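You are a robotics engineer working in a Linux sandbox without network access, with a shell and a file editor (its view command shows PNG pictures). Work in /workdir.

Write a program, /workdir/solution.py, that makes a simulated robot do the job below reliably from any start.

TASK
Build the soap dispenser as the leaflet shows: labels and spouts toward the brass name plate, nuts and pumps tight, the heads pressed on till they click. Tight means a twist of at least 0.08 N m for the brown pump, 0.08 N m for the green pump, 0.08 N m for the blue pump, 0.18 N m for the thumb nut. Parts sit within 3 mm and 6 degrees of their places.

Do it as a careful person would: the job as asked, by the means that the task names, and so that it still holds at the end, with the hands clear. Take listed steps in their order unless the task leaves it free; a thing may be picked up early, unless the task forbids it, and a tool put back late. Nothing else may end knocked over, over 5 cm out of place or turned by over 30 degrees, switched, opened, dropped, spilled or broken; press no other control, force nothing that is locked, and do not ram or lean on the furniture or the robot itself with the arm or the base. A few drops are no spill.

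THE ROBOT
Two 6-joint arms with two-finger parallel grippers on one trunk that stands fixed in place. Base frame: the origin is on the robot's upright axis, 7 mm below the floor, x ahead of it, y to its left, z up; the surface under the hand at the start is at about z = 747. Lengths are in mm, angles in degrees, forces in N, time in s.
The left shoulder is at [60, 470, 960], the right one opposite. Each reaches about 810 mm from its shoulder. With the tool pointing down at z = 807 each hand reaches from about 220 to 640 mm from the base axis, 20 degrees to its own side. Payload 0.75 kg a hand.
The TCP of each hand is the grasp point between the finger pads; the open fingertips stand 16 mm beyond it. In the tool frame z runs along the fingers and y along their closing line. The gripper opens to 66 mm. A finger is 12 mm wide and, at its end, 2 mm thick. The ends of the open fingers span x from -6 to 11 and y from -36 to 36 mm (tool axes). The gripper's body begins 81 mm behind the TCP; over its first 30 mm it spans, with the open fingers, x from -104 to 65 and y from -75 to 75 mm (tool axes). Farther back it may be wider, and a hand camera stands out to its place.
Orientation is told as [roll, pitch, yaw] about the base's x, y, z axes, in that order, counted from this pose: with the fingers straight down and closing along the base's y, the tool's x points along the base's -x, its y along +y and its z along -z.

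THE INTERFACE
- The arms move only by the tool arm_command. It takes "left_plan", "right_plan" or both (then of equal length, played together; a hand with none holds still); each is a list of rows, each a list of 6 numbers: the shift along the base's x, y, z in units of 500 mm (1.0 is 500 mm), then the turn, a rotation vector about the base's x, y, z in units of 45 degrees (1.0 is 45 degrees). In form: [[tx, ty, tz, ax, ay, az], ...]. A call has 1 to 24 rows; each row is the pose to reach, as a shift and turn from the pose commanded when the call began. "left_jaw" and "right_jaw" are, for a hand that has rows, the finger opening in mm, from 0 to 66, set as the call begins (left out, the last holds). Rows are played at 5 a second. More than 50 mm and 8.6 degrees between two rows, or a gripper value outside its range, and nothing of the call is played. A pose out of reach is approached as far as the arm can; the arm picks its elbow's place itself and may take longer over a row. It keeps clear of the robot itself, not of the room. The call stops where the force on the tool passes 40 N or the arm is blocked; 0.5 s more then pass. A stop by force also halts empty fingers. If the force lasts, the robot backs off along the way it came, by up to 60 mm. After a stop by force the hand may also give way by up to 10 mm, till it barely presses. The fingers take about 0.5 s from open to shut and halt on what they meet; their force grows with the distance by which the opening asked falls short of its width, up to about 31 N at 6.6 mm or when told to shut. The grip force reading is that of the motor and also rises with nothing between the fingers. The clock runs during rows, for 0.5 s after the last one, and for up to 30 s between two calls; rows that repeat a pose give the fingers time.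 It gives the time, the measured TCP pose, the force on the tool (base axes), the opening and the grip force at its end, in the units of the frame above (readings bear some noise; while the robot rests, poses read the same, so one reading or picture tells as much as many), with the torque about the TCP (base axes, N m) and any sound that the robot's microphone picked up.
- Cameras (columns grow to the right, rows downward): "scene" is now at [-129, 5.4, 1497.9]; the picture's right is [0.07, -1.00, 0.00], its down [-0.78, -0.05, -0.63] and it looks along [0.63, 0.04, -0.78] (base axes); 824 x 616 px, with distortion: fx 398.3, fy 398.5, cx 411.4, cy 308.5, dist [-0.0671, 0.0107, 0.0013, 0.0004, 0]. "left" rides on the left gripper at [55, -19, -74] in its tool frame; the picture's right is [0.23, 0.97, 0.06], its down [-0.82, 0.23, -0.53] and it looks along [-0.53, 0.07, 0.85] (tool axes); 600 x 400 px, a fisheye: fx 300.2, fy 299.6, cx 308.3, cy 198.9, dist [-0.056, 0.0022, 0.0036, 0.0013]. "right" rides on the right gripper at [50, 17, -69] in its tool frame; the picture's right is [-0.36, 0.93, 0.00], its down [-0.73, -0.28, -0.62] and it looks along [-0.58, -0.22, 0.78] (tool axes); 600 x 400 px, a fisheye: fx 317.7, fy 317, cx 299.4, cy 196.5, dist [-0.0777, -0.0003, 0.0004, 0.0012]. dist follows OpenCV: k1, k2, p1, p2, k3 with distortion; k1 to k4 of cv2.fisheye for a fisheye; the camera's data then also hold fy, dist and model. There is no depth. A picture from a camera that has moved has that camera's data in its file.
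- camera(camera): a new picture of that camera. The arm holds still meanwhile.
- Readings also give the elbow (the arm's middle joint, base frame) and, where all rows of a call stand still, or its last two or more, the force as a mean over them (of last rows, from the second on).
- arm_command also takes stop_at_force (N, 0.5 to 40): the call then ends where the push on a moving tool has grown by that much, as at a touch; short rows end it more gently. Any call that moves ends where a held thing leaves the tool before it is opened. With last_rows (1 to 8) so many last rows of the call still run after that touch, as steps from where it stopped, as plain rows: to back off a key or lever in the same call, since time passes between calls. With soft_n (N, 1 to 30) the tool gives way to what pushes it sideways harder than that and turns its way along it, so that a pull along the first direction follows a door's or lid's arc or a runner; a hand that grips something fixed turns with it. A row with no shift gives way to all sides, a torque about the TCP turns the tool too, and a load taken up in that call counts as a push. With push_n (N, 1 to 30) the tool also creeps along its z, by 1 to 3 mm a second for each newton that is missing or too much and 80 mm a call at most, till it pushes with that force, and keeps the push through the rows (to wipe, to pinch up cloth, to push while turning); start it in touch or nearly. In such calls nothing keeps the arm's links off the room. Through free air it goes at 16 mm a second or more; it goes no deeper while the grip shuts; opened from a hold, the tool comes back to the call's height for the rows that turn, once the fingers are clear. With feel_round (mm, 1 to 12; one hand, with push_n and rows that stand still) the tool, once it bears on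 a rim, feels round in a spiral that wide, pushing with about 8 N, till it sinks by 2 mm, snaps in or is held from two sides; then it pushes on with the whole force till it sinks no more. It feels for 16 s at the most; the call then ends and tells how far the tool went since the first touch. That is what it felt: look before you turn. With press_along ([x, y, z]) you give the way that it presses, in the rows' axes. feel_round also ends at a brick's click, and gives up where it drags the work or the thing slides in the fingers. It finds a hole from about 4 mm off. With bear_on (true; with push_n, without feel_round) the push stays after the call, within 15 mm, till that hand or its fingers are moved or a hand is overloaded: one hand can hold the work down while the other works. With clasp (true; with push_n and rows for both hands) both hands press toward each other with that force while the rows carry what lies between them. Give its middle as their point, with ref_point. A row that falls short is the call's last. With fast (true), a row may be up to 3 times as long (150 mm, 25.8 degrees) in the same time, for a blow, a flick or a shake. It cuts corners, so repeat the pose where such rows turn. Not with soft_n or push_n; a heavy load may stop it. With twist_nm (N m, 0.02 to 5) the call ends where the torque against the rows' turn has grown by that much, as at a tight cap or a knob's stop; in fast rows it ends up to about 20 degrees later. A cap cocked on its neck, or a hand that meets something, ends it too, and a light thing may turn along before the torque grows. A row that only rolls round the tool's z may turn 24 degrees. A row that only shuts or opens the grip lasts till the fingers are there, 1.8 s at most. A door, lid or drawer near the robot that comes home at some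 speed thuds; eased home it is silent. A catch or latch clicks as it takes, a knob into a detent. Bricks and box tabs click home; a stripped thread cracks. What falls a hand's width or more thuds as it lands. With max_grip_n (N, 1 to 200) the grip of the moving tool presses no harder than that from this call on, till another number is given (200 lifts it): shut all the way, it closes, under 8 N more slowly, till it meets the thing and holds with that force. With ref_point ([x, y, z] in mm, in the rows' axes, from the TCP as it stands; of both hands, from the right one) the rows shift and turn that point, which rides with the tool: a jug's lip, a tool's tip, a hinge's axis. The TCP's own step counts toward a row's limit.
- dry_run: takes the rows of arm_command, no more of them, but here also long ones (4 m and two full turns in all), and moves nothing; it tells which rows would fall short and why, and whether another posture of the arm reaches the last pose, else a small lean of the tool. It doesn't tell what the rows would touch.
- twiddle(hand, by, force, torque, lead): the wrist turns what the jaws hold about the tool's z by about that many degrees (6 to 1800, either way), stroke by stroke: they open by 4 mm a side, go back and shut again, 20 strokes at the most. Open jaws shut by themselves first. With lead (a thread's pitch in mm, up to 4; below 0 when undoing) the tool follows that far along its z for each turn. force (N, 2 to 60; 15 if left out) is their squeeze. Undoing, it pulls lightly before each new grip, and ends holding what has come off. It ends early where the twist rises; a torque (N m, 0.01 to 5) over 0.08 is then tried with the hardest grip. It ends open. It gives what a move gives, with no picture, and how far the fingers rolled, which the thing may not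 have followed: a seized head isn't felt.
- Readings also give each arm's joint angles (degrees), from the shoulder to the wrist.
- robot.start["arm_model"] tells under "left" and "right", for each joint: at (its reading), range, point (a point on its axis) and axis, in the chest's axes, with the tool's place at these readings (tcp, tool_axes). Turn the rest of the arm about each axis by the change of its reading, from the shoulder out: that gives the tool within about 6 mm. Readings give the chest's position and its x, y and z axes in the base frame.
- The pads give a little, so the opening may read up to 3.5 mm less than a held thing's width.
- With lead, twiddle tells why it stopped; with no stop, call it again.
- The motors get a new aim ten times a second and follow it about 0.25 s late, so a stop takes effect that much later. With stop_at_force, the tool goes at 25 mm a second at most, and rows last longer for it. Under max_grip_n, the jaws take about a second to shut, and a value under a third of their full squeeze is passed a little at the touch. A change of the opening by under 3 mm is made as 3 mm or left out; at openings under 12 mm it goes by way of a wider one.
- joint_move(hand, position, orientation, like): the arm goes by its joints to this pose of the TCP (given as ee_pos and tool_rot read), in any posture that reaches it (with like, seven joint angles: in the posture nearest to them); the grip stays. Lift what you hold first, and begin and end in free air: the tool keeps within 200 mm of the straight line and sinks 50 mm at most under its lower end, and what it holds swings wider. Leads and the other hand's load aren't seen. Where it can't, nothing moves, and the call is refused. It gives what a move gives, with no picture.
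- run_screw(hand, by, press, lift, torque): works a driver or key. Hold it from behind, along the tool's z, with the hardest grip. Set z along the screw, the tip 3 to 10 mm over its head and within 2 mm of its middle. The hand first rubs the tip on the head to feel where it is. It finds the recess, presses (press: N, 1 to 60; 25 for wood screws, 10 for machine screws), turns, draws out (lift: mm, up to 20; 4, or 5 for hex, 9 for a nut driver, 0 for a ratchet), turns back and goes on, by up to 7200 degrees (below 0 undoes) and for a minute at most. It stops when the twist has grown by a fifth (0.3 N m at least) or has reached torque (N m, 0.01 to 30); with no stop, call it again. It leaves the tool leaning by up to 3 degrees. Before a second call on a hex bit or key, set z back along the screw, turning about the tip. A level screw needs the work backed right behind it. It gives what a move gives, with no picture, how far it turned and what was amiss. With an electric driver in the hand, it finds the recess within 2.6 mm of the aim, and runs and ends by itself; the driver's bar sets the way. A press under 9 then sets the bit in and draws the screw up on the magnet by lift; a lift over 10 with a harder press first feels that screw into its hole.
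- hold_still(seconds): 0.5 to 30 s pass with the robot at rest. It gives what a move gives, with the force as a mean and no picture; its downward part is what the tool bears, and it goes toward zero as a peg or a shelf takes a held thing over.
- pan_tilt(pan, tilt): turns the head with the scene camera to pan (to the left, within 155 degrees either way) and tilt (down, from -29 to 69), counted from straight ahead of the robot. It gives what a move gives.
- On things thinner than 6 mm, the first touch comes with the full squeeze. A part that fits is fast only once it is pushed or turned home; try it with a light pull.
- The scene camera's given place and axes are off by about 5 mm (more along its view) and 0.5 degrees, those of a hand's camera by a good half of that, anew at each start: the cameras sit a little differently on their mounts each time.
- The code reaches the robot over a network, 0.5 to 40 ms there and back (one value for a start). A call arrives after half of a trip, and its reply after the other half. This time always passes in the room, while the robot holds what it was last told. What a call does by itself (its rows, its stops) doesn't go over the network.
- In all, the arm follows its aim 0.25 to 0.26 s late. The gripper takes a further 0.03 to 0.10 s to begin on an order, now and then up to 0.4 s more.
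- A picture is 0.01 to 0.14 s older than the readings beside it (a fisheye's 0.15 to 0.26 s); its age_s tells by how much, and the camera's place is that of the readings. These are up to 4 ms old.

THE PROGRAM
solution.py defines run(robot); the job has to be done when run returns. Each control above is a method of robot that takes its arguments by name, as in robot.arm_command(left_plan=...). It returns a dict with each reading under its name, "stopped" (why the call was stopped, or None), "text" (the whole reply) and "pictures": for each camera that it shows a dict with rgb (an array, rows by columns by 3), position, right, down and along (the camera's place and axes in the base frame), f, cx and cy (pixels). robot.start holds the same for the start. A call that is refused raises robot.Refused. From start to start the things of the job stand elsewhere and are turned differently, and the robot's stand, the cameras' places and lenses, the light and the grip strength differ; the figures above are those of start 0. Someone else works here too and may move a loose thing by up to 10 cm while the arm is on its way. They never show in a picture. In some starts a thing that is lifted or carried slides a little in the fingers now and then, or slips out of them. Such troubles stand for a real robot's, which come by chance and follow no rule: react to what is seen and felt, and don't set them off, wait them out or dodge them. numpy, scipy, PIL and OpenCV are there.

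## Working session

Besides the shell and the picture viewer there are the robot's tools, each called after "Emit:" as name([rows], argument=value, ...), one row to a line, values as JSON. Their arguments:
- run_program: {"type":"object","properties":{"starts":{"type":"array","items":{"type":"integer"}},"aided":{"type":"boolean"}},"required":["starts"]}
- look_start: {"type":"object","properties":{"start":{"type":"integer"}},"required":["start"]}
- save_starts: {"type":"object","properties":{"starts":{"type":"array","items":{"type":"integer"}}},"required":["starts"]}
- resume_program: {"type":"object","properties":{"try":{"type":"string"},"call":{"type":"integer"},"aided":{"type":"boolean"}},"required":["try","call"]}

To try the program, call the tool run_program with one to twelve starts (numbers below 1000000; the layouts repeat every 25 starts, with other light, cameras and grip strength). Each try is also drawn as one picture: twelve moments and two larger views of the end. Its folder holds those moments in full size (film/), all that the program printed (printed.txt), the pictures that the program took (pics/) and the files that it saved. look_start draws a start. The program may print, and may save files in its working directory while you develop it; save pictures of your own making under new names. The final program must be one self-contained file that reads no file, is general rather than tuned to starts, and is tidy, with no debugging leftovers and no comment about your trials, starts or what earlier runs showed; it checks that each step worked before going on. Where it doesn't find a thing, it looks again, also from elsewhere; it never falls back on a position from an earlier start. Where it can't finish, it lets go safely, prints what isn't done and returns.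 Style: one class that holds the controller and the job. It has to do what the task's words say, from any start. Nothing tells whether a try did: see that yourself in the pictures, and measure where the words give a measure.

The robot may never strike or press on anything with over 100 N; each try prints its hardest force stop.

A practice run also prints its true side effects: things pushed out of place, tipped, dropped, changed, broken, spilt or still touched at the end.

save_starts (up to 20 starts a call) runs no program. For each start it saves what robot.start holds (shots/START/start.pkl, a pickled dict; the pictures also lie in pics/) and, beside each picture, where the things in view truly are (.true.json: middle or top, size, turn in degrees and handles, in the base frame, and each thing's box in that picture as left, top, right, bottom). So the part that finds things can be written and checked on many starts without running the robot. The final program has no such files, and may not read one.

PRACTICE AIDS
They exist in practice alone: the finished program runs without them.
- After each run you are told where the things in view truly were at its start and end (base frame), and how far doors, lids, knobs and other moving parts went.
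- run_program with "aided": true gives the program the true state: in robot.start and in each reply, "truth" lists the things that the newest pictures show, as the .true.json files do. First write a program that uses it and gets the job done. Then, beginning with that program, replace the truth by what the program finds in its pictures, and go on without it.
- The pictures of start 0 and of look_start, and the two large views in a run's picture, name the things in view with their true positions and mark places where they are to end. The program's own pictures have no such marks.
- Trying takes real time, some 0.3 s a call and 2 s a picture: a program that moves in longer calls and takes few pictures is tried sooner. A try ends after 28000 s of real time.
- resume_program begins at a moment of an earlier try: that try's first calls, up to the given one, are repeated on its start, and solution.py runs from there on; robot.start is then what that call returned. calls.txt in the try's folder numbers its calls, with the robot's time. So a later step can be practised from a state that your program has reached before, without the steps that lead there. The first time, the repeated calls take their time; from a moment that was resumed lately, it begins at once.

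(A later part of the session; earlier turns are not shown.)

```bash
cd /workdir && cat src/40_hand.py src/50_state.py
```

```text
# The hand as balls (centre and radius) for collisions, and the ways to grip each part

FINGER_BALLS = np.array([(x, 1.2 + 0.27 * depth, 16 - depth, 1.9 + 0.19 * depth)
                         for depth in (2, 6, 11, 18, 26, 36)
                         for x in (-2 - 0.15 * depth, 3, 8.5)]
                        + [(x, 19, z, 16) for x in (-12, 14) for z in (-40, -60)])
PALM_BALLS = np.array([(x, y, -96, 21) for x in (-15, 6) for y in range(-60, 61, 20)]
                      + [(52, y, -80, 22) for y in (-18, 0, 18)]
                      + [(x, y, -114, 31) for x in (-55, -98) for y in (-9, 9)]
                      + [(0, 0, z, 46) for z in (-130, -165, -200)])
TILTS, ROUND = np.arange(-153, 154, 9), np.arange(0, 360, 10)
STEEP, UPRIGHT = TILTS[abs(TILTS) < 60], TILTS[abs(TILTS) < 40]


def hand_balls(opening):
    balls = FINGER_BALLS + (0, opening / 2, 0, 0)
    return np.r_[balls, balls * (1, -1, 1, 1), PALM_BALLS]


def hull(thing, pose):
    """Balls on the edges of a thing at this pose."""
    points = carry(pose, thinned(thing.shape, 60).edges[:, :3])
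    return np.c_[points, np.full(len(points), 3)]


def clearance(solids, points):
    """The distance of each point from the nearest solid."""
    flat = np.c_[points.reshape(-1, 3), np.ones(points.size // 3)].T.astype(np.float32)
    planes = np.swapaxes(solids, 0, 1).astype(np.float32)
    return reduce(np.maximum, (side @ flat for side in planes)).min(0).reshape(points.shape[:-1])


def strain(joints):
    """How awkward a posture is; endless beyond the joints' limits."""
    nearness = np.exp(np.minimum(np.maximum(LOWEST - joints, joints - HIGHEST), 0) / 7)
    cost = nearness.sum(-1) + (joints[..., 3] / 100) ** 2 + (joints[..., 5] / 400) ** 2
    return np.where(headroom(joints) < 0, np.inf, cost)


def grips(width, yaws, tilts, z, x=(0,), y=(0,), cost=0, leans=(0,), play=14, leeway=4,
          final=False):
    """Tool poses that pinch a thing at these places.

    Only final grips are used to mount it. Those that keep the camera high aim best.
    """
    table = grid(x, y, z, yaws, leans, tilts)
    poses = (shift(table[:, :3]) @ turn(Z, table[:, 3]) @ turn(X, table[:, 4])
             @ turn(Y, table[:, 5]) @ DOWN @ shift((-3.5 * any(tilts), 0, -11)))
    return [Record(pose=pose, width=width, jaw=min(width + play, 66), leeway=leeway, final=final,
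                   cost=cost + (row[2] != z[0]) / 4 + final * max(-row[5], 0) / 25)
            for pose, row in zip(poses, table)]


def across(limit, middle=0):
    """The yaws within a limit of the middle one, or of its opposite."""
    return ROUND[abs((ROUND - middle + 90) % 180 - 90) <= limit]


GRIPS = dict(
    stand=grips(48, across(0), STEEP, [97, 104])
    + grips(11, across(0, 90), STEEP, [50, 40], (-89, 89), (-17, 17), 1),
    base=grips(12, across(0, 90), STEEP, [28], (-31, 31), (-6, 6))
    + grips(14, across(0), STEEP, [28], (-6, 6), (-32, 32)) + grips(14, ROUND, STEEP, [66], POSTS),
    bottle=grips(46, across(0), UPRIGHT, [71, 77], final=True)
    + grips(46, ROUND[::9], TILTS, [71, 77]) + grips(21, ROUND, STEEP, [110]),
    bar=grips(40, across(0), UPRIGHT, [-4.5], final=True)
    + grips(40, across(0), UPRIGHT, [2.5, 6], cost=1.5, final=True)
    + grips(40, across(0), (-18, 0, 18), [4.5], (0, -20, 20), cost=3, leans=(-7, 0, 7), play=8,
            final=True)
    + grips(40, across(0), STEEP, [6], (0, -30, 30)),
    nut=grips(26, ROUND, UPRIGHT[2:], [8], final=True) + grips(26, ROUND, TILTS, [8, 11, 5])
    + grips(16, ROUND, [9], [8], cost=1, leans=(-90, 90)),
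    pump=grips(32, across(20), (-70, -60, -50, -40, 40, 50, 60, 70), [9], final=True)
    + grips(32, across(20), TILTS, [9]) + grips(8, across(10), TILTS, [31], cost=3),
    head=grips(25, across(30, 90), UPRIGHT[2:], [9], final=True)
    + grips(25, across(50, 90), TILTS, [10, 13])
    + grips(48, (-14, 14, 166, 194), TILTS, [15, 12], y=[-11.5], cost=2)
    + grips(20, ROUND, [9], [10], cost=2, leans=(-90, 90)))

# Where a part that no grip suits can still be pinched askew: x, y, z and the greatest width
HANDLES = dict(bottle=[(0, 0, 20, 52), (0, 0, 108, 28)], nut=[(0, 0, 8, 30)],
               bar=[(x, 0, 3, 48) for x in (-110, 0, 110)], head=[(0, 0, 10, 30), (0, -30, 15, 14)],
               pump=[(0, 0, 9, 36), (0, 0, -45, 17), (0, 0, -88, 17)])


def pinches(thing):
    return [altered(grip, pose=invert(thing.pose) @ shift(carry(thing.pose, place)) @ grip.pose)
            for *place, width in HANDLES[thing.kind]
            for grip in grips(width, ROUND, TILTS, [1, 5], play=9, leeway=18)]


# How each thing can rest, the usual way first, the turns that keep its outline, and the paint
# of the mark that tells these apart
RESTS = dict(stand=turn(X, (0, 101)), bottle=turn(Y, (0, 90)), pump=turn(Y, [90]),
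             nut=turn(Y, (0, 90)), head=turn(Y, (0, 90, 90, 180)) @ turn(Z, (0, 14, 166, 0)))
TWINS = dict(base=turn(Z, (0, 180)), stand=turn(Z, (0, 180)), bottle=turn(Z, ROUND[::9]),
             nut=np.array([ROOM, shift(16 * Z) @ turn(X, 180)]))
MARKS = dict(base=BRASS, bottle=LABEL, nut=BLACK)


def grounded(body, poses):
    """The poses raised or lowered till the body just touches the ground."""
    return shift(-Z * carry(poses, body.skin[:, :3]).min(-2)) @ poses


def departure(thing, pose, other):
    """The distance and the angle between two poses of a thing. A round one's spin is no matter."""
    step = gap(invert(other) @ pose, ROOM)
    angle = slant(other[:3, :3].T @ pose[:3, 2]) if thing.round else length(step[3:])
    return length(step[:3]), angle


def fitting(gates, rise, yaws, rest, slip, depth=6.5, fall=0, pitch=0, torque=0):
    """How a part goes in.

    It comes down from its rise to its rest, both counted from its seat; the fall is the last
    stretch, where the fingers can't follow. On the way it passes gates, each given by the height
    at which it meets a rim, the sideways tolerance there, and the x and z of the part's points
    that have to be in line. It is sunk into each by the depth. The slip is how far the part may
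    have strayed from its grip.
    """
    gates = [Record(entry=entry, tolerance=tolerance, tips=shift(grid(x, [0], [z])), depth=depth)
             for entry, tolerance, x, z in gates]
    return Record(gates=gates, rise=rise, spins=turn(Z, yaws), rest=rest, slip=slip, fall=fall,
                  pitch=pitch, torque=torque)


FITTINGS = dict(
    bottle=fitting([(23.5, 0.8, 0, 0)], 135, [0], 0, 12),
    bar=fitting([(26.5, 0.9, POCKETS, 0), (14.5, 0.9, POSTS, 0)], 50, [0, 180], 0, 12, fall=8),
    nut=fitting([(8.5, 0.7, 0, 0)], 50, ROUND[::3], 6.8, 4.5, 4.5, pitch=1, torque=0.18),
    pump=fitting([(112, 2.5, 0, -98), (91, 4, 0, -98), (28, 1.2, 0, -14), (14, 1, 0, 0)],
                 135, ROUND, 6, 10, pitch=3, torque=0.08),
    head=fitting([(10.5, 0.6, 0, 0)], 55, [0], 5, 5, 4))


COLOURS = dict(brown=BROWN, green=GREEN, blue=BLUE)
SLACK = np.array([0.8, 0.8, 0.8, 0.15, 0.15, 0.15])
CELL, STROKE, GYRATION = 15, 158, 81
SURE, GOOD_FIT, POOR_FIT = 0.6, 0.5, 0.3


class Dispenser:
    """The controller and the job."""

    def __init__(self, robot):
        self.robot, self.reading = robot, robot.start
        self.random = np.random.default_rng(0)
        self.covariance, self.frames, self.things = np.zeros((0, 0)), [], []
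        self.table = self.add_frame(shift(Z * 741), (0, 0, 10, 0, 0, 0))
        self.scene = self.add_frame(ROOM, (5, 5, 8, 0.5, 0.5, 0.5), tint=None)
        self.arms = [self.add_arm(name) for name in ("left", "right")]
        self.deck_top, self.deck_contrast = self.arms[0].shoulder[2, 3] - 127, None
        self.deck = placed(DECK, shift(Z * self.deck_top))
        self.fixtures = np.concatenate([self.deck] + [
            placed(rod(0, -130, 20, 95, BLACK).solids, arm.shoulder) for arm in self.arms])
        self.cells = grid(range(185, 800, CELL), range(-690, 640, CELL), [0])
        self.unseen, self.bare = np.ones(len(self.cells)), np.zeros(len(self.cells))
        self.ceiling, self.reserved, self.bar_rest, self.mishaps = 210, [], [], 0
        self.site = self.home = self.current = None
        self.leaflet = self.add_thing("leaflet", make_leaflet(), PALE)
        self.base = self.add_thing("base", make_base(), SLATE)
        self.stand = self.add_thing("pump stand", make_stand(), WOOD)
        self.bar = self.add_thing("lock bar", make_bar(), PALE, [(0, 0, 107.5)])
        self.bottles, self.pumps, self.heads = (
            [self.add_thing(f"{colour} {kind}", make(paint), paint, [(x, 0, level)])
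             for (colour, paint), x in zip(COLOURS.items(), POCKETS)]
            for kind, make, level in (("bottle", make_bottle, 12), ("pump", make_pump, 120),
                                      ("head", make_head, 146)))
        self.nuts = [self.add_thing(f"{name} nut", make_nut(), BRASS, grid(POSTS, [0], [113.5]))
                     for name in ("first", "second")]
        self.parts = self.bottles + [self.bar] + self.nuts + self.pumps + self.heads
        for bottle, pump, head in zip(self.bottles, self.pumps, self.heads):
            pump.support, head.support = bottle, pump

    # What is known, and how well

    def add_slot(self, sigma):
        slot = len(self.covariance) + np.arange(6)
        self.covariance = np.pad(self.covariance, (0, 6))
        self.covariance[slot, slot] = np.square(sigma)
        return slot

    def add_frame(self, pose, sigma, **more):
        self.frames.append(Record(pose=pose, slot=self.add_slot(sigma), **more))
        return self.frames[-1]

    def add_arm(self, name):
        shoulder = shift(np.add(self.reading["chest position"],
                                self.reading["arm_model"][name]["point"][1]))
        view = make_view(self.reading["pictures"][name])
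        mount = invert(self.read_tool(name)) @ view.pose
        arm = Record(name=name, shoulder=shoulder, lag=np.zeros(6), load=None, parked=False,
                     grip=None, haven=None, view=view, stiction=np.ones(6), bias=np.zeros(6),
                     slot=self.add_slot((1, 0.7, 0.8, 2.5, 2.5, 2.5)),
                     root=self.add_frame(shoulder, (5, 5, 2.5, 0.3, 0.3, 0)),
                     slack=self.add_frame(ROOM, SLACK),
                     camera=self.add_frame(mount, (2.5, 2.5, 3, 0.35, 0.35, 0.35), tint=None))
        arm.joints = inverse(invert(shoulder) @ self.read_tool(name))
        arm.fingers = self.add_frame(ROOM, np.zeros(6), name=name, kind="fingers", paint=BLACK,
                                     hand=arm, mounted=False, done=False)
        return arm

    def add_thing(self, name, body, paint, places=()):
        kind = name.split()[-1]
        twins = TWINS.get(kind, ROOM[None])
        self.things.append(self.add_frame(
            ROOM, np.zeros(6), name=name, kind=kind, shape=body, paint=paint, places=places,
            rests=grounded(body, RESTS.get(kind, ROOM[None])), twins=twins,
            votes=np.zeros(len(twins)), mark=MARKS.get(kind), round=kind in ("nut", "pump"),
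            grips=GRIPS.get(kind), fitting=FITTINGS.get(kind), support=None, seat=shift(-100 * Z),
            found=False, upset=0, hand=None, mounted=False, fast=False, done=False, fit=0, trust=0))
        return self.things[-1]

    def read_tool(self, name):
        pose = shift(self.reading[f"{name}_ee_pos"])
        angles = self.reading[f"{name}_tool_rot"]
        pose[:3, :3] = Rotation.from_euler("xyz", angles, degrees=True).as_matrix()
        return pose @ DOWN

    def opening(self, arm):
        return self.reading[f"{arm.name}_opening"]

    def tool(self, arm):
        """Where the tool truly is."""
        return arm.root.pose @ forward(arm.joints + arm.bias)[2] @ arm.slack.pose

    def parent(self, thing):
        """The frame that holds a thing's pose: a tool, the base or the room."""
        return self.tool(thing.hand) if thing.hand else self.base.pose if thing.mounted else ROOM

    def pose(self, thing):
        return self.parent(thing) @ thing.pose

    def solids(self, thing, grow=0.0):
        return placed(thing.shape.solids, self.pose(thing), grow)

    def riders(self, thing):
        """The parts that are done and make one body with a thing."""
        return [part for part in self.parts if part.done and thing is self.base]

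    def whole(self, thing):
        return join(thing.shape, *[moved(part.shape, part.pose) for part in self.riders(thing)])

    def known(self):
        return [thing for thing in self.things if thing.found]

    def loosen(self, frame, sigma):
        """Adds doubt about a frame: along each of its axes, or along each of some steps."""
        steps = sigma if np.ndim(sigma) == 2 else np.diag(sigma)
        self.covariance[np.ix_(frame.slot, frame.slot)] += steps.T @ steps

    def freedom(self, thing, reach=1):
        """The steps that a thing may well have made unseen, within what holds it."""
        if thing.hand:
            swing = leverage(ROOM, shift(11 * Z), thing.pose[:3, 3])[:, 4] * 6 * reach
            spin = np.r_[0, 0, 0, thing.pose[:3, 2]] * 10 * (thing.kind == "head")
            return np.r_[4 * np.eye(6)[[0, 2]], [swing, spin]] * (thing.kind != "fingers")
        if thing.mounted:
            spin = 8 if thing.kind == "head" else 0 if thing.round else 2
            return np.diag([0.5, 0.5, 1, 0, 0, spin])
        tipped = 3 * bool(thing.upset)
        return np.diag([2.5 * reach, 2.5 * reach, tipped, tipped, tipped, 3 * np.sqrt(reach)])

    def jolt(self, size):
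        """Allows for the base and its parts having shifted under the hand."""
        self.loosen(self.base, (size, size, 0, 0, 0, size / 2))
        for part in self.riders(self.base):
            self.loosen(part, self.freedom(part) * (0.5, 0.5, 0, 0, 0, 0.3))

    def assume(self, thing, pose, sigma, hand=None, under=None):
        """Starts the estimate of a thing afresh: in a hand, on the table or on the base."""
        thing.pose, thing.hand, thing.found, thing.mounted = pose, hand, True, under is self.base
        link = np.eye(len(self.covariance))
        link[thing.slot] = 0
        if under is self.table:
            link[np.ix_(thing.slot, under.slot)] = leverage(ROOM, under.pose, pose[:3, 3])
        self.covariance = link @ self.covariance @ link.T
        self.loosen(thing, sigma)

    def correct(self, step):
        for frame in self.frames:
            frame.pose = nudge(frame.pose, step[frame.slot])
        for arm in self.arms:
            arm.bias = arm.bias + step[arm.slot]

    def call(self, control, **arguments):
        """Runs a control and listens. An arm's small unmodelled errors change as it travels."""
        self.reading = getattr(self.robot, control)(**arguments)
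        if any(word in str(self.reading.get("heard")) for word in ("snap", "click")):
            for head in self.heads:
                head.fast |= head is self.current
        for arm in self.arms:
            joints = inverse(invert(arm.shoulder) @ self.read_tool(arm.name))
            kept = np.exp(-length(joints - arm.joints) / 60 - 0.03)
            arm.joints, slot = joints, arm.slack.slot
            arm.slack.pose = nudge(ROOM, gap(arm.slack.pose, ROOM) * kept)
            self.covariance[slot] *= kept
            self.covariance[:, slot] *= kept
            self.loosen(arm.slack, SLACK * np.sqrt(1 - kept ** 2))
        return self.reading
```

```bash
cd /workdir && cat src/55_seeing.py src/65_finding.py
```

```text
    # Seeing

    def snap(self, arm):
        """A new picture from an arm's camera, or from the scene camera if there is no arm."""
        name = arm.name if arm else "scene"
        view = make_view(self.robot.camera(camera=name)["pictures"][name])
        view.arm, view.given = arm, view.pose
        self.aim(view)
        self.screen(view)
        camera = arm.camera if arm else self.scene
        spots = grid(range(230, 720, 14), range(-520, 520, 14), [self.table.pose[2, 3]])
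        spots = spots[inside(view, project(view, spots))]
        spots = spots[~hidden(self.screens(view), view.pose[:3, 3], spots)]
        if len(spots) > 40 or camera.tint is None:
            tint = tints(sample(view.image, project(view, spots)))
            camera.tint = np.median(tint[tint[:, 2] >= np.percentile(tint[:, 2], 40)], 0)
        if not arm:
            spots = grid(range(-50, 150, 14), range(-250, 250, 14), [self.deck_top])
            tint = tints(sample(view.image, project(view, spots)))
            self.deck_contrast = np.median(tint, 0) - camera.tint
        appraise(view, camera.tint, self.deck_contrast)
        return view

    def aim(self, view):
        arm = view.arm
        view.pose = self.tool(arm) @ arm.camera.pose if arm else view.given @ self.scene.pose

    def screen(self, view):
        for arm in self.arms:
            arm.fingers.shape = join(*[moved(body, shift(Y * side * self.opening(arm) / 2))
                                       for side, body in FINGERS.items()])
        view.solids = {thing.name: self.solids(thing, 0.7)
                       for thing in self.known() + [arm.fingers for arm in self.arms]}
        view.solids["deck"] = self.deck

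    def screens(self, view, thing=None):
        own = [part.name for part in [thing, *self.riders(thing)] if part]
        return np.concatenate([solids for name, solids in view.solids.items() if name not in own])

    def sensitivity(self, view, thing):
        """The step of a thing against the camera, for each error in the estimate."""
        matrix, arm, pivot = np.zeros((6, len(self.covariance))), view.arm, self.pose(thing)[:3, 3]
        matrix[:, thing.slot] = leverage(self.parent(thing), thing.pose, pivot)
        if thing.mounted:
            matrix[:, self.base.slot] = leverage(ROOM, self.base.pose, pivot)
        if not arm:
            matrix[:, self.scene.slot] = -leverage(view.given, self.scene.pose, pivot)
            return matrix
        tool = self.tool(arm)
        matrix[:, arm.camera.slot] = -leverage(tool, arm.camera.pose, pivot)
        if not thing.hand:
            joints = arm.joints + arm.bias
            lever = leverage(arm.root.pose, forward(joints)[2], pivot)
            matrix[:, arm.slot] = -lever @ jacobian(joints)
            matrix[:, arm.root.slot] = -leverage(ROOM, arm.root.pose, pivot)
            matrix[:, arm.slack.slot] = -leverage(tool, arm.slack.pose, pivot)
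        return matrix

    def look(self, arm=None):
        """Takes a picture, follows the known things in it and seeks those that are missing."""
        view = self.snap(arm)
        if arm and not arm.load and self.opening(arm) > 15:
            self.follow(view, arm.fingers)
        sizes = {}
        for thing in self.known():
            thing.fit = 0
            if thing.hand in (None, arm):
                part = visible(view, thing.shape, self.pose(thing), self.screens(view, thing))
                sizes[thing.name] = extent(view, part, self.pose(thing))
        for thing in sorted(self.known(), key=lambda thing: -sizes.get(thing.name, 0)):
            if sizes.get(thing.name, 0) > 8:
                self.judge(view, thing, self.follow(view, thing))
        for thing in self.things:
            loose = not thing.hand and not thing.mounted
            for leaning in range(max(thing.upset, 1)):
                if loose and thing.trust < SURE + 0.15 * bool(thing.upset):
                    self.seek(view, thing, leaning)
        cells = carry(self.table.pose, self.cells)
        quality = sight(view, self.screens(view), cells, Z)
        self.unseen *= 1 - 0.9 * quality
        self.bare += quality * sample(view.paints[TABLE], project(view, cells))
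        self.note("look", view)
        return view

    def follow(self, view, thing):
        """Fits a thing near where it is expected. A good fit goes into the estimate."""
        def search(samples, reach, lead):
            play = matrix[:, thing.slot] @ self.freedom(thing, reach).T
            wider, samples = doubt + play @ play.T + 0.7 ** 2 * np.eye(6), thinned(samples, 120)
            jitter = np.linalg.cholesky(wider).T
            seeds = nudge(pose, self.random.normal(0, 1.2, (400, 6)) @ jitter)
            best = climb(lambda poses: likeness(view, samples, thing.paint, poses), seeds,
                         jitter / 2, self.random)
            other = fit_edges(view, body, best, pose, wider, screens, 0.7 * held)
            return other if other.fit > sighting.fit + lead else sighting

        pose, body, screens = self.pose(thing), self.whole(thing), self.screens(view, thing)
        matrix, held = self.sensitivity(view, thing), bool(view.arm) and thing is view.arm.load
        doubt = matrix @ self.covariance @ matrix.T + 0.4 ** 2 * np.eye(6)
        sighting = fit_edges(view, body, pose, pose, doubt, screens, 0.7 * held)
        scale = view.focal[0] / length(pose[:3, 3] - view.pose[:3, 3])
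        blur = np.sqrt(np.trace(doubt[:3, :3]))
        if len(sighting.part.edges) and (sighting.fit < 0.65 or blur * scale > 6):
            sighting = search(sighting.part, 1, 0.025 if held else 0.05)
            if sighting.fit < 0.45 and not thing.mounted and (scale > 1.5 or thing is self.base):
                sighting = search(body if held else sighting.part, 6, 0.12)
        sighting.fit *= sighting.share > 0.2 or length(gap(sighting.pose, pose)) < 4
        sighting.fit **= 0.55 if held else 1  # a load is out of focus and in the shade
        if sighting.fit > GOOD_FIT:
            if not held or self.changed(view, sighting):
                self.absorb(view, thing, sighting)
        elif (blur > 11 or scale < 0.5 or grazing(view, pose[:3, 3])
              or colouring(view, sighting.part, pose, BLACK) > -0.5):
            sighting.share = 0
        return sighting

    def changed(self, view, sighting):
        """Whether a hand's load shows in a new place. The same sight twice tells nothing more."""
        arm, edges = view.arm, sighting.part.edges
        if arm.sighted is not None:
            _, pixels, normals, weights = trace(view, edges, sighting.pose)
            before = trace(view, edges, view.pose @ arm.sighted)[1]
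            offsets = np.sum((pixels - before) * normals, -1)
            if np.average(offsets ** 2, weights=weights) < 1.9 ** 2:
                return False
            self.note("slid", arm.load, np.average(offsets ** 2, weights=weights) ** 0.5)
            self.loosen(arm.load, self.freedom(arm.load) / 2)
        arm.sighted = invert(view.pose) @ sighting.pose
        return True

    def absorb(self, view, thing, sighting):
        """The filter's update. A thing that is far from where it should be has been moved,
        if it can move that way; otherwise the sighting counts less."""
        weights, force = edge_pull(view, sighting.part.edges, sighting.pose, 1)
        relative, offset = invert(view.pose) @ sighting.pose, np.zeros(len(self.covariance))
        for stage in range(6):
            matrix = self.sensitivity(view, thing)
            miss = gap(view.pose @ relative, self.pose(thing)) + matrix @ offset
            doubt = matrix @ self.covariance @ matrix.T
            damping = np.linalg.inv(np.eye(6) + weights @ doubt)
            pull = damping @ (force + weights @ miss)
            surprise = pull @ doubt @ pull / 20
            if surprise > 1 and stage == 0 and not thing.done:
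                self.note("jump", thing, sighting.pose, pull @ doubt @ pull, *miss)
                own = np.linalg.solve(matrix[:, thing.slot], miss[:, None])
                ways = self.freedom(thing) / np.maximum(length(self.freedom(thing)), 1)[:, None]
                self.loosen(thing, (0.5 + 2 * abs(unit(ways) @ own)) * ways)
            elif surprise > 1 and stage < 3 and thing.paint != BLACK:
                self.note("odd", thing, int(20 * surprise))
                weights, force = weights / (2 * surprise), force / (2 * surprise)
            else:
                step = self.covariance @ matrix.T @ pull
                self.correct(step - offset)
                self.aim(view)
                offset = step
        link = matrix @ self.covariance
        self.covariance -= link.T @ (damping @ weights + weights @ damping.T) / 2 @ link
        self.screen(view)

    def judge(self, view, thing, sighting):
        """Notes how well a thing suits the picture, and which way its mark faces."""
        thing.fit = sighting.fit
        if sighting.fit <= GOOD_FIT and sighting.share > 0.6:
            thing.trust *= 0 if sighting.fit < POOR_FIT else 0.8 if thing.trust < SURE else 1
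        if thing.upset and not thing.hand and sighting.share > 0.6:
            thing.trust = min(thing.trust, sighting.fit + 0.03)
        if sighting.fit > GOOD_FIT:
            thing.trust = max(thing.trust, sighting.worth)
        if sighting.fit > GOOD_FIT and thing.mark and (thing.upset or not thing.round):
            thing.votes += [marking(view, thing, self.pose(thing) @ twin, self.screens(view, thing))
                            for twin in thing.twins]
            best = thing.votes.argmax()
            thing.pose, thing.votes = thing.pose @ thing.twins[best], np.roll(thing.votes, -best)

    def stances(self, thing, leaning):
        """Poses in which to look for a thing: its usual one, or any after an upset."""
        rests = thing.rests if thing.upset else thing.rests[:1]
        if leaning:
            rests = turn(self.random.normal(0, 22, (300, 3))) @ self.random.choice(rests, 300)
            heights = 110 * self.random.random((300, 1)) ** 6
            rests = shift(Z * heights) @ grounded(thing.shape, rests)
        elif thing is self.bar:
            rests = shift(np.outer((14, 0), Z))
        return self.table.pose @ rests

    def seek(self, view, thing, leaning):
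        """Searches the picture for a thing, flat on the table or leaning on something."""
        body, before = self.whole(thing), thing.pose
        others = [other for other in without(self.known(), [thing, *self.riders(thing)])
                  if other.trust]
        blanked = blank(view, [(other.shape, self.pose(other), other.paint) for other in others
                               if other.paint in (thing.paint, *PAINTS[thing.paint][2])])
        screens = np.concatenate([self.deck] + [view.solids[other.name] for other in others])
        taken = np.concatenate([self.deck] + [self.solids(other, -1) for other in others
                                              if other.trust > SURE])
        middle = thing.shape.skin[thing.shape.skin[:, 7] == thing.paint, :3].mean(0)
        size = length(thing.shape.skin[:, :3] - middle).mean()
        jitter = np.diag(np.repeat([2 + size / 10, min(500 / size, 30)], 3)
                         * (1, 1, leaning, leaning / 2, leaning / 2, 1))
        doubt = np.diag((5, 5, 6, 6, 6, 5) if thing.upset else (5, 5, 3, 1, 1, 5)) ** 2
        coarse, best = moved(thinned(body, 130), shift(-middle)), None
        yaws = (-120, -60) if thing is self.leaflet else (0, 360)
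        seeds = guesses(blanked, thing, self.stances(thing, leaning), yaws, screens,
                        self.random) @ shift(middle)
        for _ in range(6 if thing.upset else 3):
            if len(seeds) < 20 or (best and best.fit > 0.7 + 0.1 * thing.upset):
                break
            pose = climb(lambda poses: likeness(blanked, coarse, thing.paint, poses)
                         * in_area(thing, poses[..., :3, 3]), seeds, jitter, self.random)
            seeds = seeds[(length(seeds[:, :3, 3] - pose[:3, 3]) > 20 + size)
                          | (seeds[:, :3, 2] @ pose[:3, 2] < (0.7 if thing.upset else -1))]
            overlap = np.mean(clearance(taken, carry(pose, coarse.skin[:, :3])) < 0)
            pose = pose @ shift(-middle)
            sighting = fit_edges(blanked, body, pose, pose, doubt, self.screens(view, thing))
            sighting.worth *= 1 - 0.1 * leaning - 0.05 * (pose[2, 2] < thing.rests[0, 2, 2] - 0.5)
            self.note("seek", thing, pose, sighting.fit, sighting.share, sighting.worth, overlap,
                      slant(pose[:3, 2]) / 100)
            if (sighting.fit * min(0.5 + sighting.share, 1) > GOOD_FIT + 0.05 * leaning
                    and sighting.share > 0.4 and overlap < 0.1
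                    and sighting.worth > (best.worth if best else 0)):
                best, start = sighting, pose
        if best and best.worth > thing.trust + 0.04:
            tipped = 8 if leaning else 2 if thing.upset else 0.25
            raised = 8 if thing is self.bar else tipped
            self.assume(thing, start, (30, 30, raised, tipped, tipped, 15), under=self.table)
            thing.votes[:] = 0
            self.absorb(view, thing, best)
            thing.pose = max(thing.pose @ thing.twins, key=lambda pose: pose[:, 0] @ before[:, 0])
            self.judge(view, thing, best)

    def note(self, *what):
        pass


    # Finding things

    def inspect(self, points, normals, weights, arm=None, distance=(200, 340), choices=40):
        """Looks from where a hand's camera best sees these points of a surface."""
        count, solids, options = 600, self.obstacles(), []
        astray = any(not thing.trust for thing in (self.base, self.stand, *self.bottles))
        lowest = self.table.pose[2, 3] + max(self.ceiling, 150 * astray)
        for arm in [arm] if arm else self.arms:
            targets = self.random.choice(points, count, p=weights / weights.sum())
            lean, tilt, spin = self.random.uniform((-35, -15, -150), (35, 70, 150), (count, 3)).T
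            poses = (turn(Z, heading(targets - arm.shoulder[:3, 3])) @ turn(X, lean)
                     @ turn(Y, -tilt) @ DOWN @ turn(Z, spin))
            eyes = poses @ arm.camera.pose @ shift(Z * self.random.uniform(*distance, (count, 1)))
            poses = shift(targets - eyes[:, :3, 3]) @ poses
            path, balls = self.solve(arm, poses), self.balls(arm)
            fine = (headroom(path) > 8) & (poses[:, 2, 3] > lowest)
            path, poses = path[fine][:choices], poses[fine][:choices]
            if not len(path):
                continue
            for joints, pose, room in zip(path, poses, self.room(arm, path, balls, solids)):
                arm.view.pose = pose @ arm.camera.pose
                screens = np.r_[solids, placed(arm.fingers.shape.solids, pose)]
                gain = weights @ sight(arm.view, screens, points, normals) * (room > 30)
                effort = 1 + length(joints - arm.joints) / 600 + 0.3 * arm.parked
                options.append(Record(arm=arm, joints=joints, worth=gain / effort))
        best = max(options, key=lambda option: option.worth, default=None)
        if best and best.worth > 0:
            self.travel(best.arm, best.joints)
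            self.look(best.arm)

    def overview(self):
        for arm in self.arms:
            if not arm.parked:
                self.park(arm)
        self.look()

    def scan(self, weights, arm=None, choices=40):
        """Looks at the table where it hasn't been seen well."""
        weights = weights * (self.unseen + 1e-3) * (self.bare > -0.3) + 1e-9
        chosen = self.random.choice(len(weights), 500, p=weights / weights.sum())
        points = carry(self.table.pose, self.cells[chosen] + 10 * Z)
        self.inspect(points, Z, np.ones(len(points)), arm, choices=choices)

    def survey(self):
        """Finds everything, and teaches the filter each arm's errors from a few postures."""
        self.call("pan_tilt", pan=0, tilt=52)
        self.overview()
        for arm in self.arms:
            for _ in range(6):
                points = np.array([thing.pose[:3, 3] + 40 * Z for thing in self.known()
                                   if thing.trust] + [(400, 0, 800)])
                self.inspect(points, Z, np.exp(-length(points - arm.shoulder[:3, 3]) / 300), arm,
                             (240, 380), choices=4)
                self.ceiling -= 8
        for thing in self.things[1:]:
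            self.find(thing)
        self.ceiling, self.home = 70, self.stand.pose
        self.bar_rest = [placed(BAR_REST, self.bar.pose)]

    def examine(self, thing, paints=range(BLUE + 1)):
        """Takes a close look at a thing, or at its faces with these paints."""
        skin = moved(thing.shape, self.pose(thing)).skin
        skin = thinned(shape(skin=[skin[np.isin(skin[:, 7], paints)]]), 150).skin
        size = length(np.ptp(skin[:, :3], axis=0))
        self.inspect(skin[:, :3] + 2 * skin[:, 3:6], skin[:, 3:6], skin[:, 6],
                     distance=(130 + size / 2, 280 + size / 2))

    def find(self, thing):
        """Looks for a thing till it is beyond doubt: where it was, then ever farther off and
        in ever stranger stances."""
        if thing.found and not thing.trust:
            self.unseen[:] = 1
        for attempt in range(24):
            if thing.trust > SURE - attempt / 200:
                break
            thing.upset = max(thing.upset, min(attempt // (2 if thing.found else 8), 2))
            if thing.trust and attempt % 3 < 2:
                self.examine(thing)
            elif attempt % 6 == 2:
                self.overview()
            else:
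                centre = thing.pose[:2, 3] if thing.found else (420, 0)
                radius = 100 + 40 * attempt if thing.found else 600
                self.scan(np.exp(-(length(self.cells[:, :2] - centre) / radius) ** 2))
        else:
            raise LookupError(f"the {thing.name} is nowhere to be seen")
        if thing.round and abs(thing.pose[2, 2]) < 0.9:
            thing.pose = thing.pose @ turn(Z, heading(-thing.pose[2]))

    def read_mark(self, thing):
        """Finds a thing and its mark, and tells whether it is sure which way round it is."""
        for attempt in range(7):
            self.find(thing)
            lead = thing.votes[0] - thing.votes[1:].max(initial=0 if attempt < 3 else -np.inf)
            matters = thing.upset if thing.round else slant(thing.pose[:3, 2]) < 30
            if not (thing.mark and matters) or lead > (20 if thing.round else 300):
                return True
            self.examine(thing, [thing.mark] + [thing.paint] * thing.round)
        return False
```

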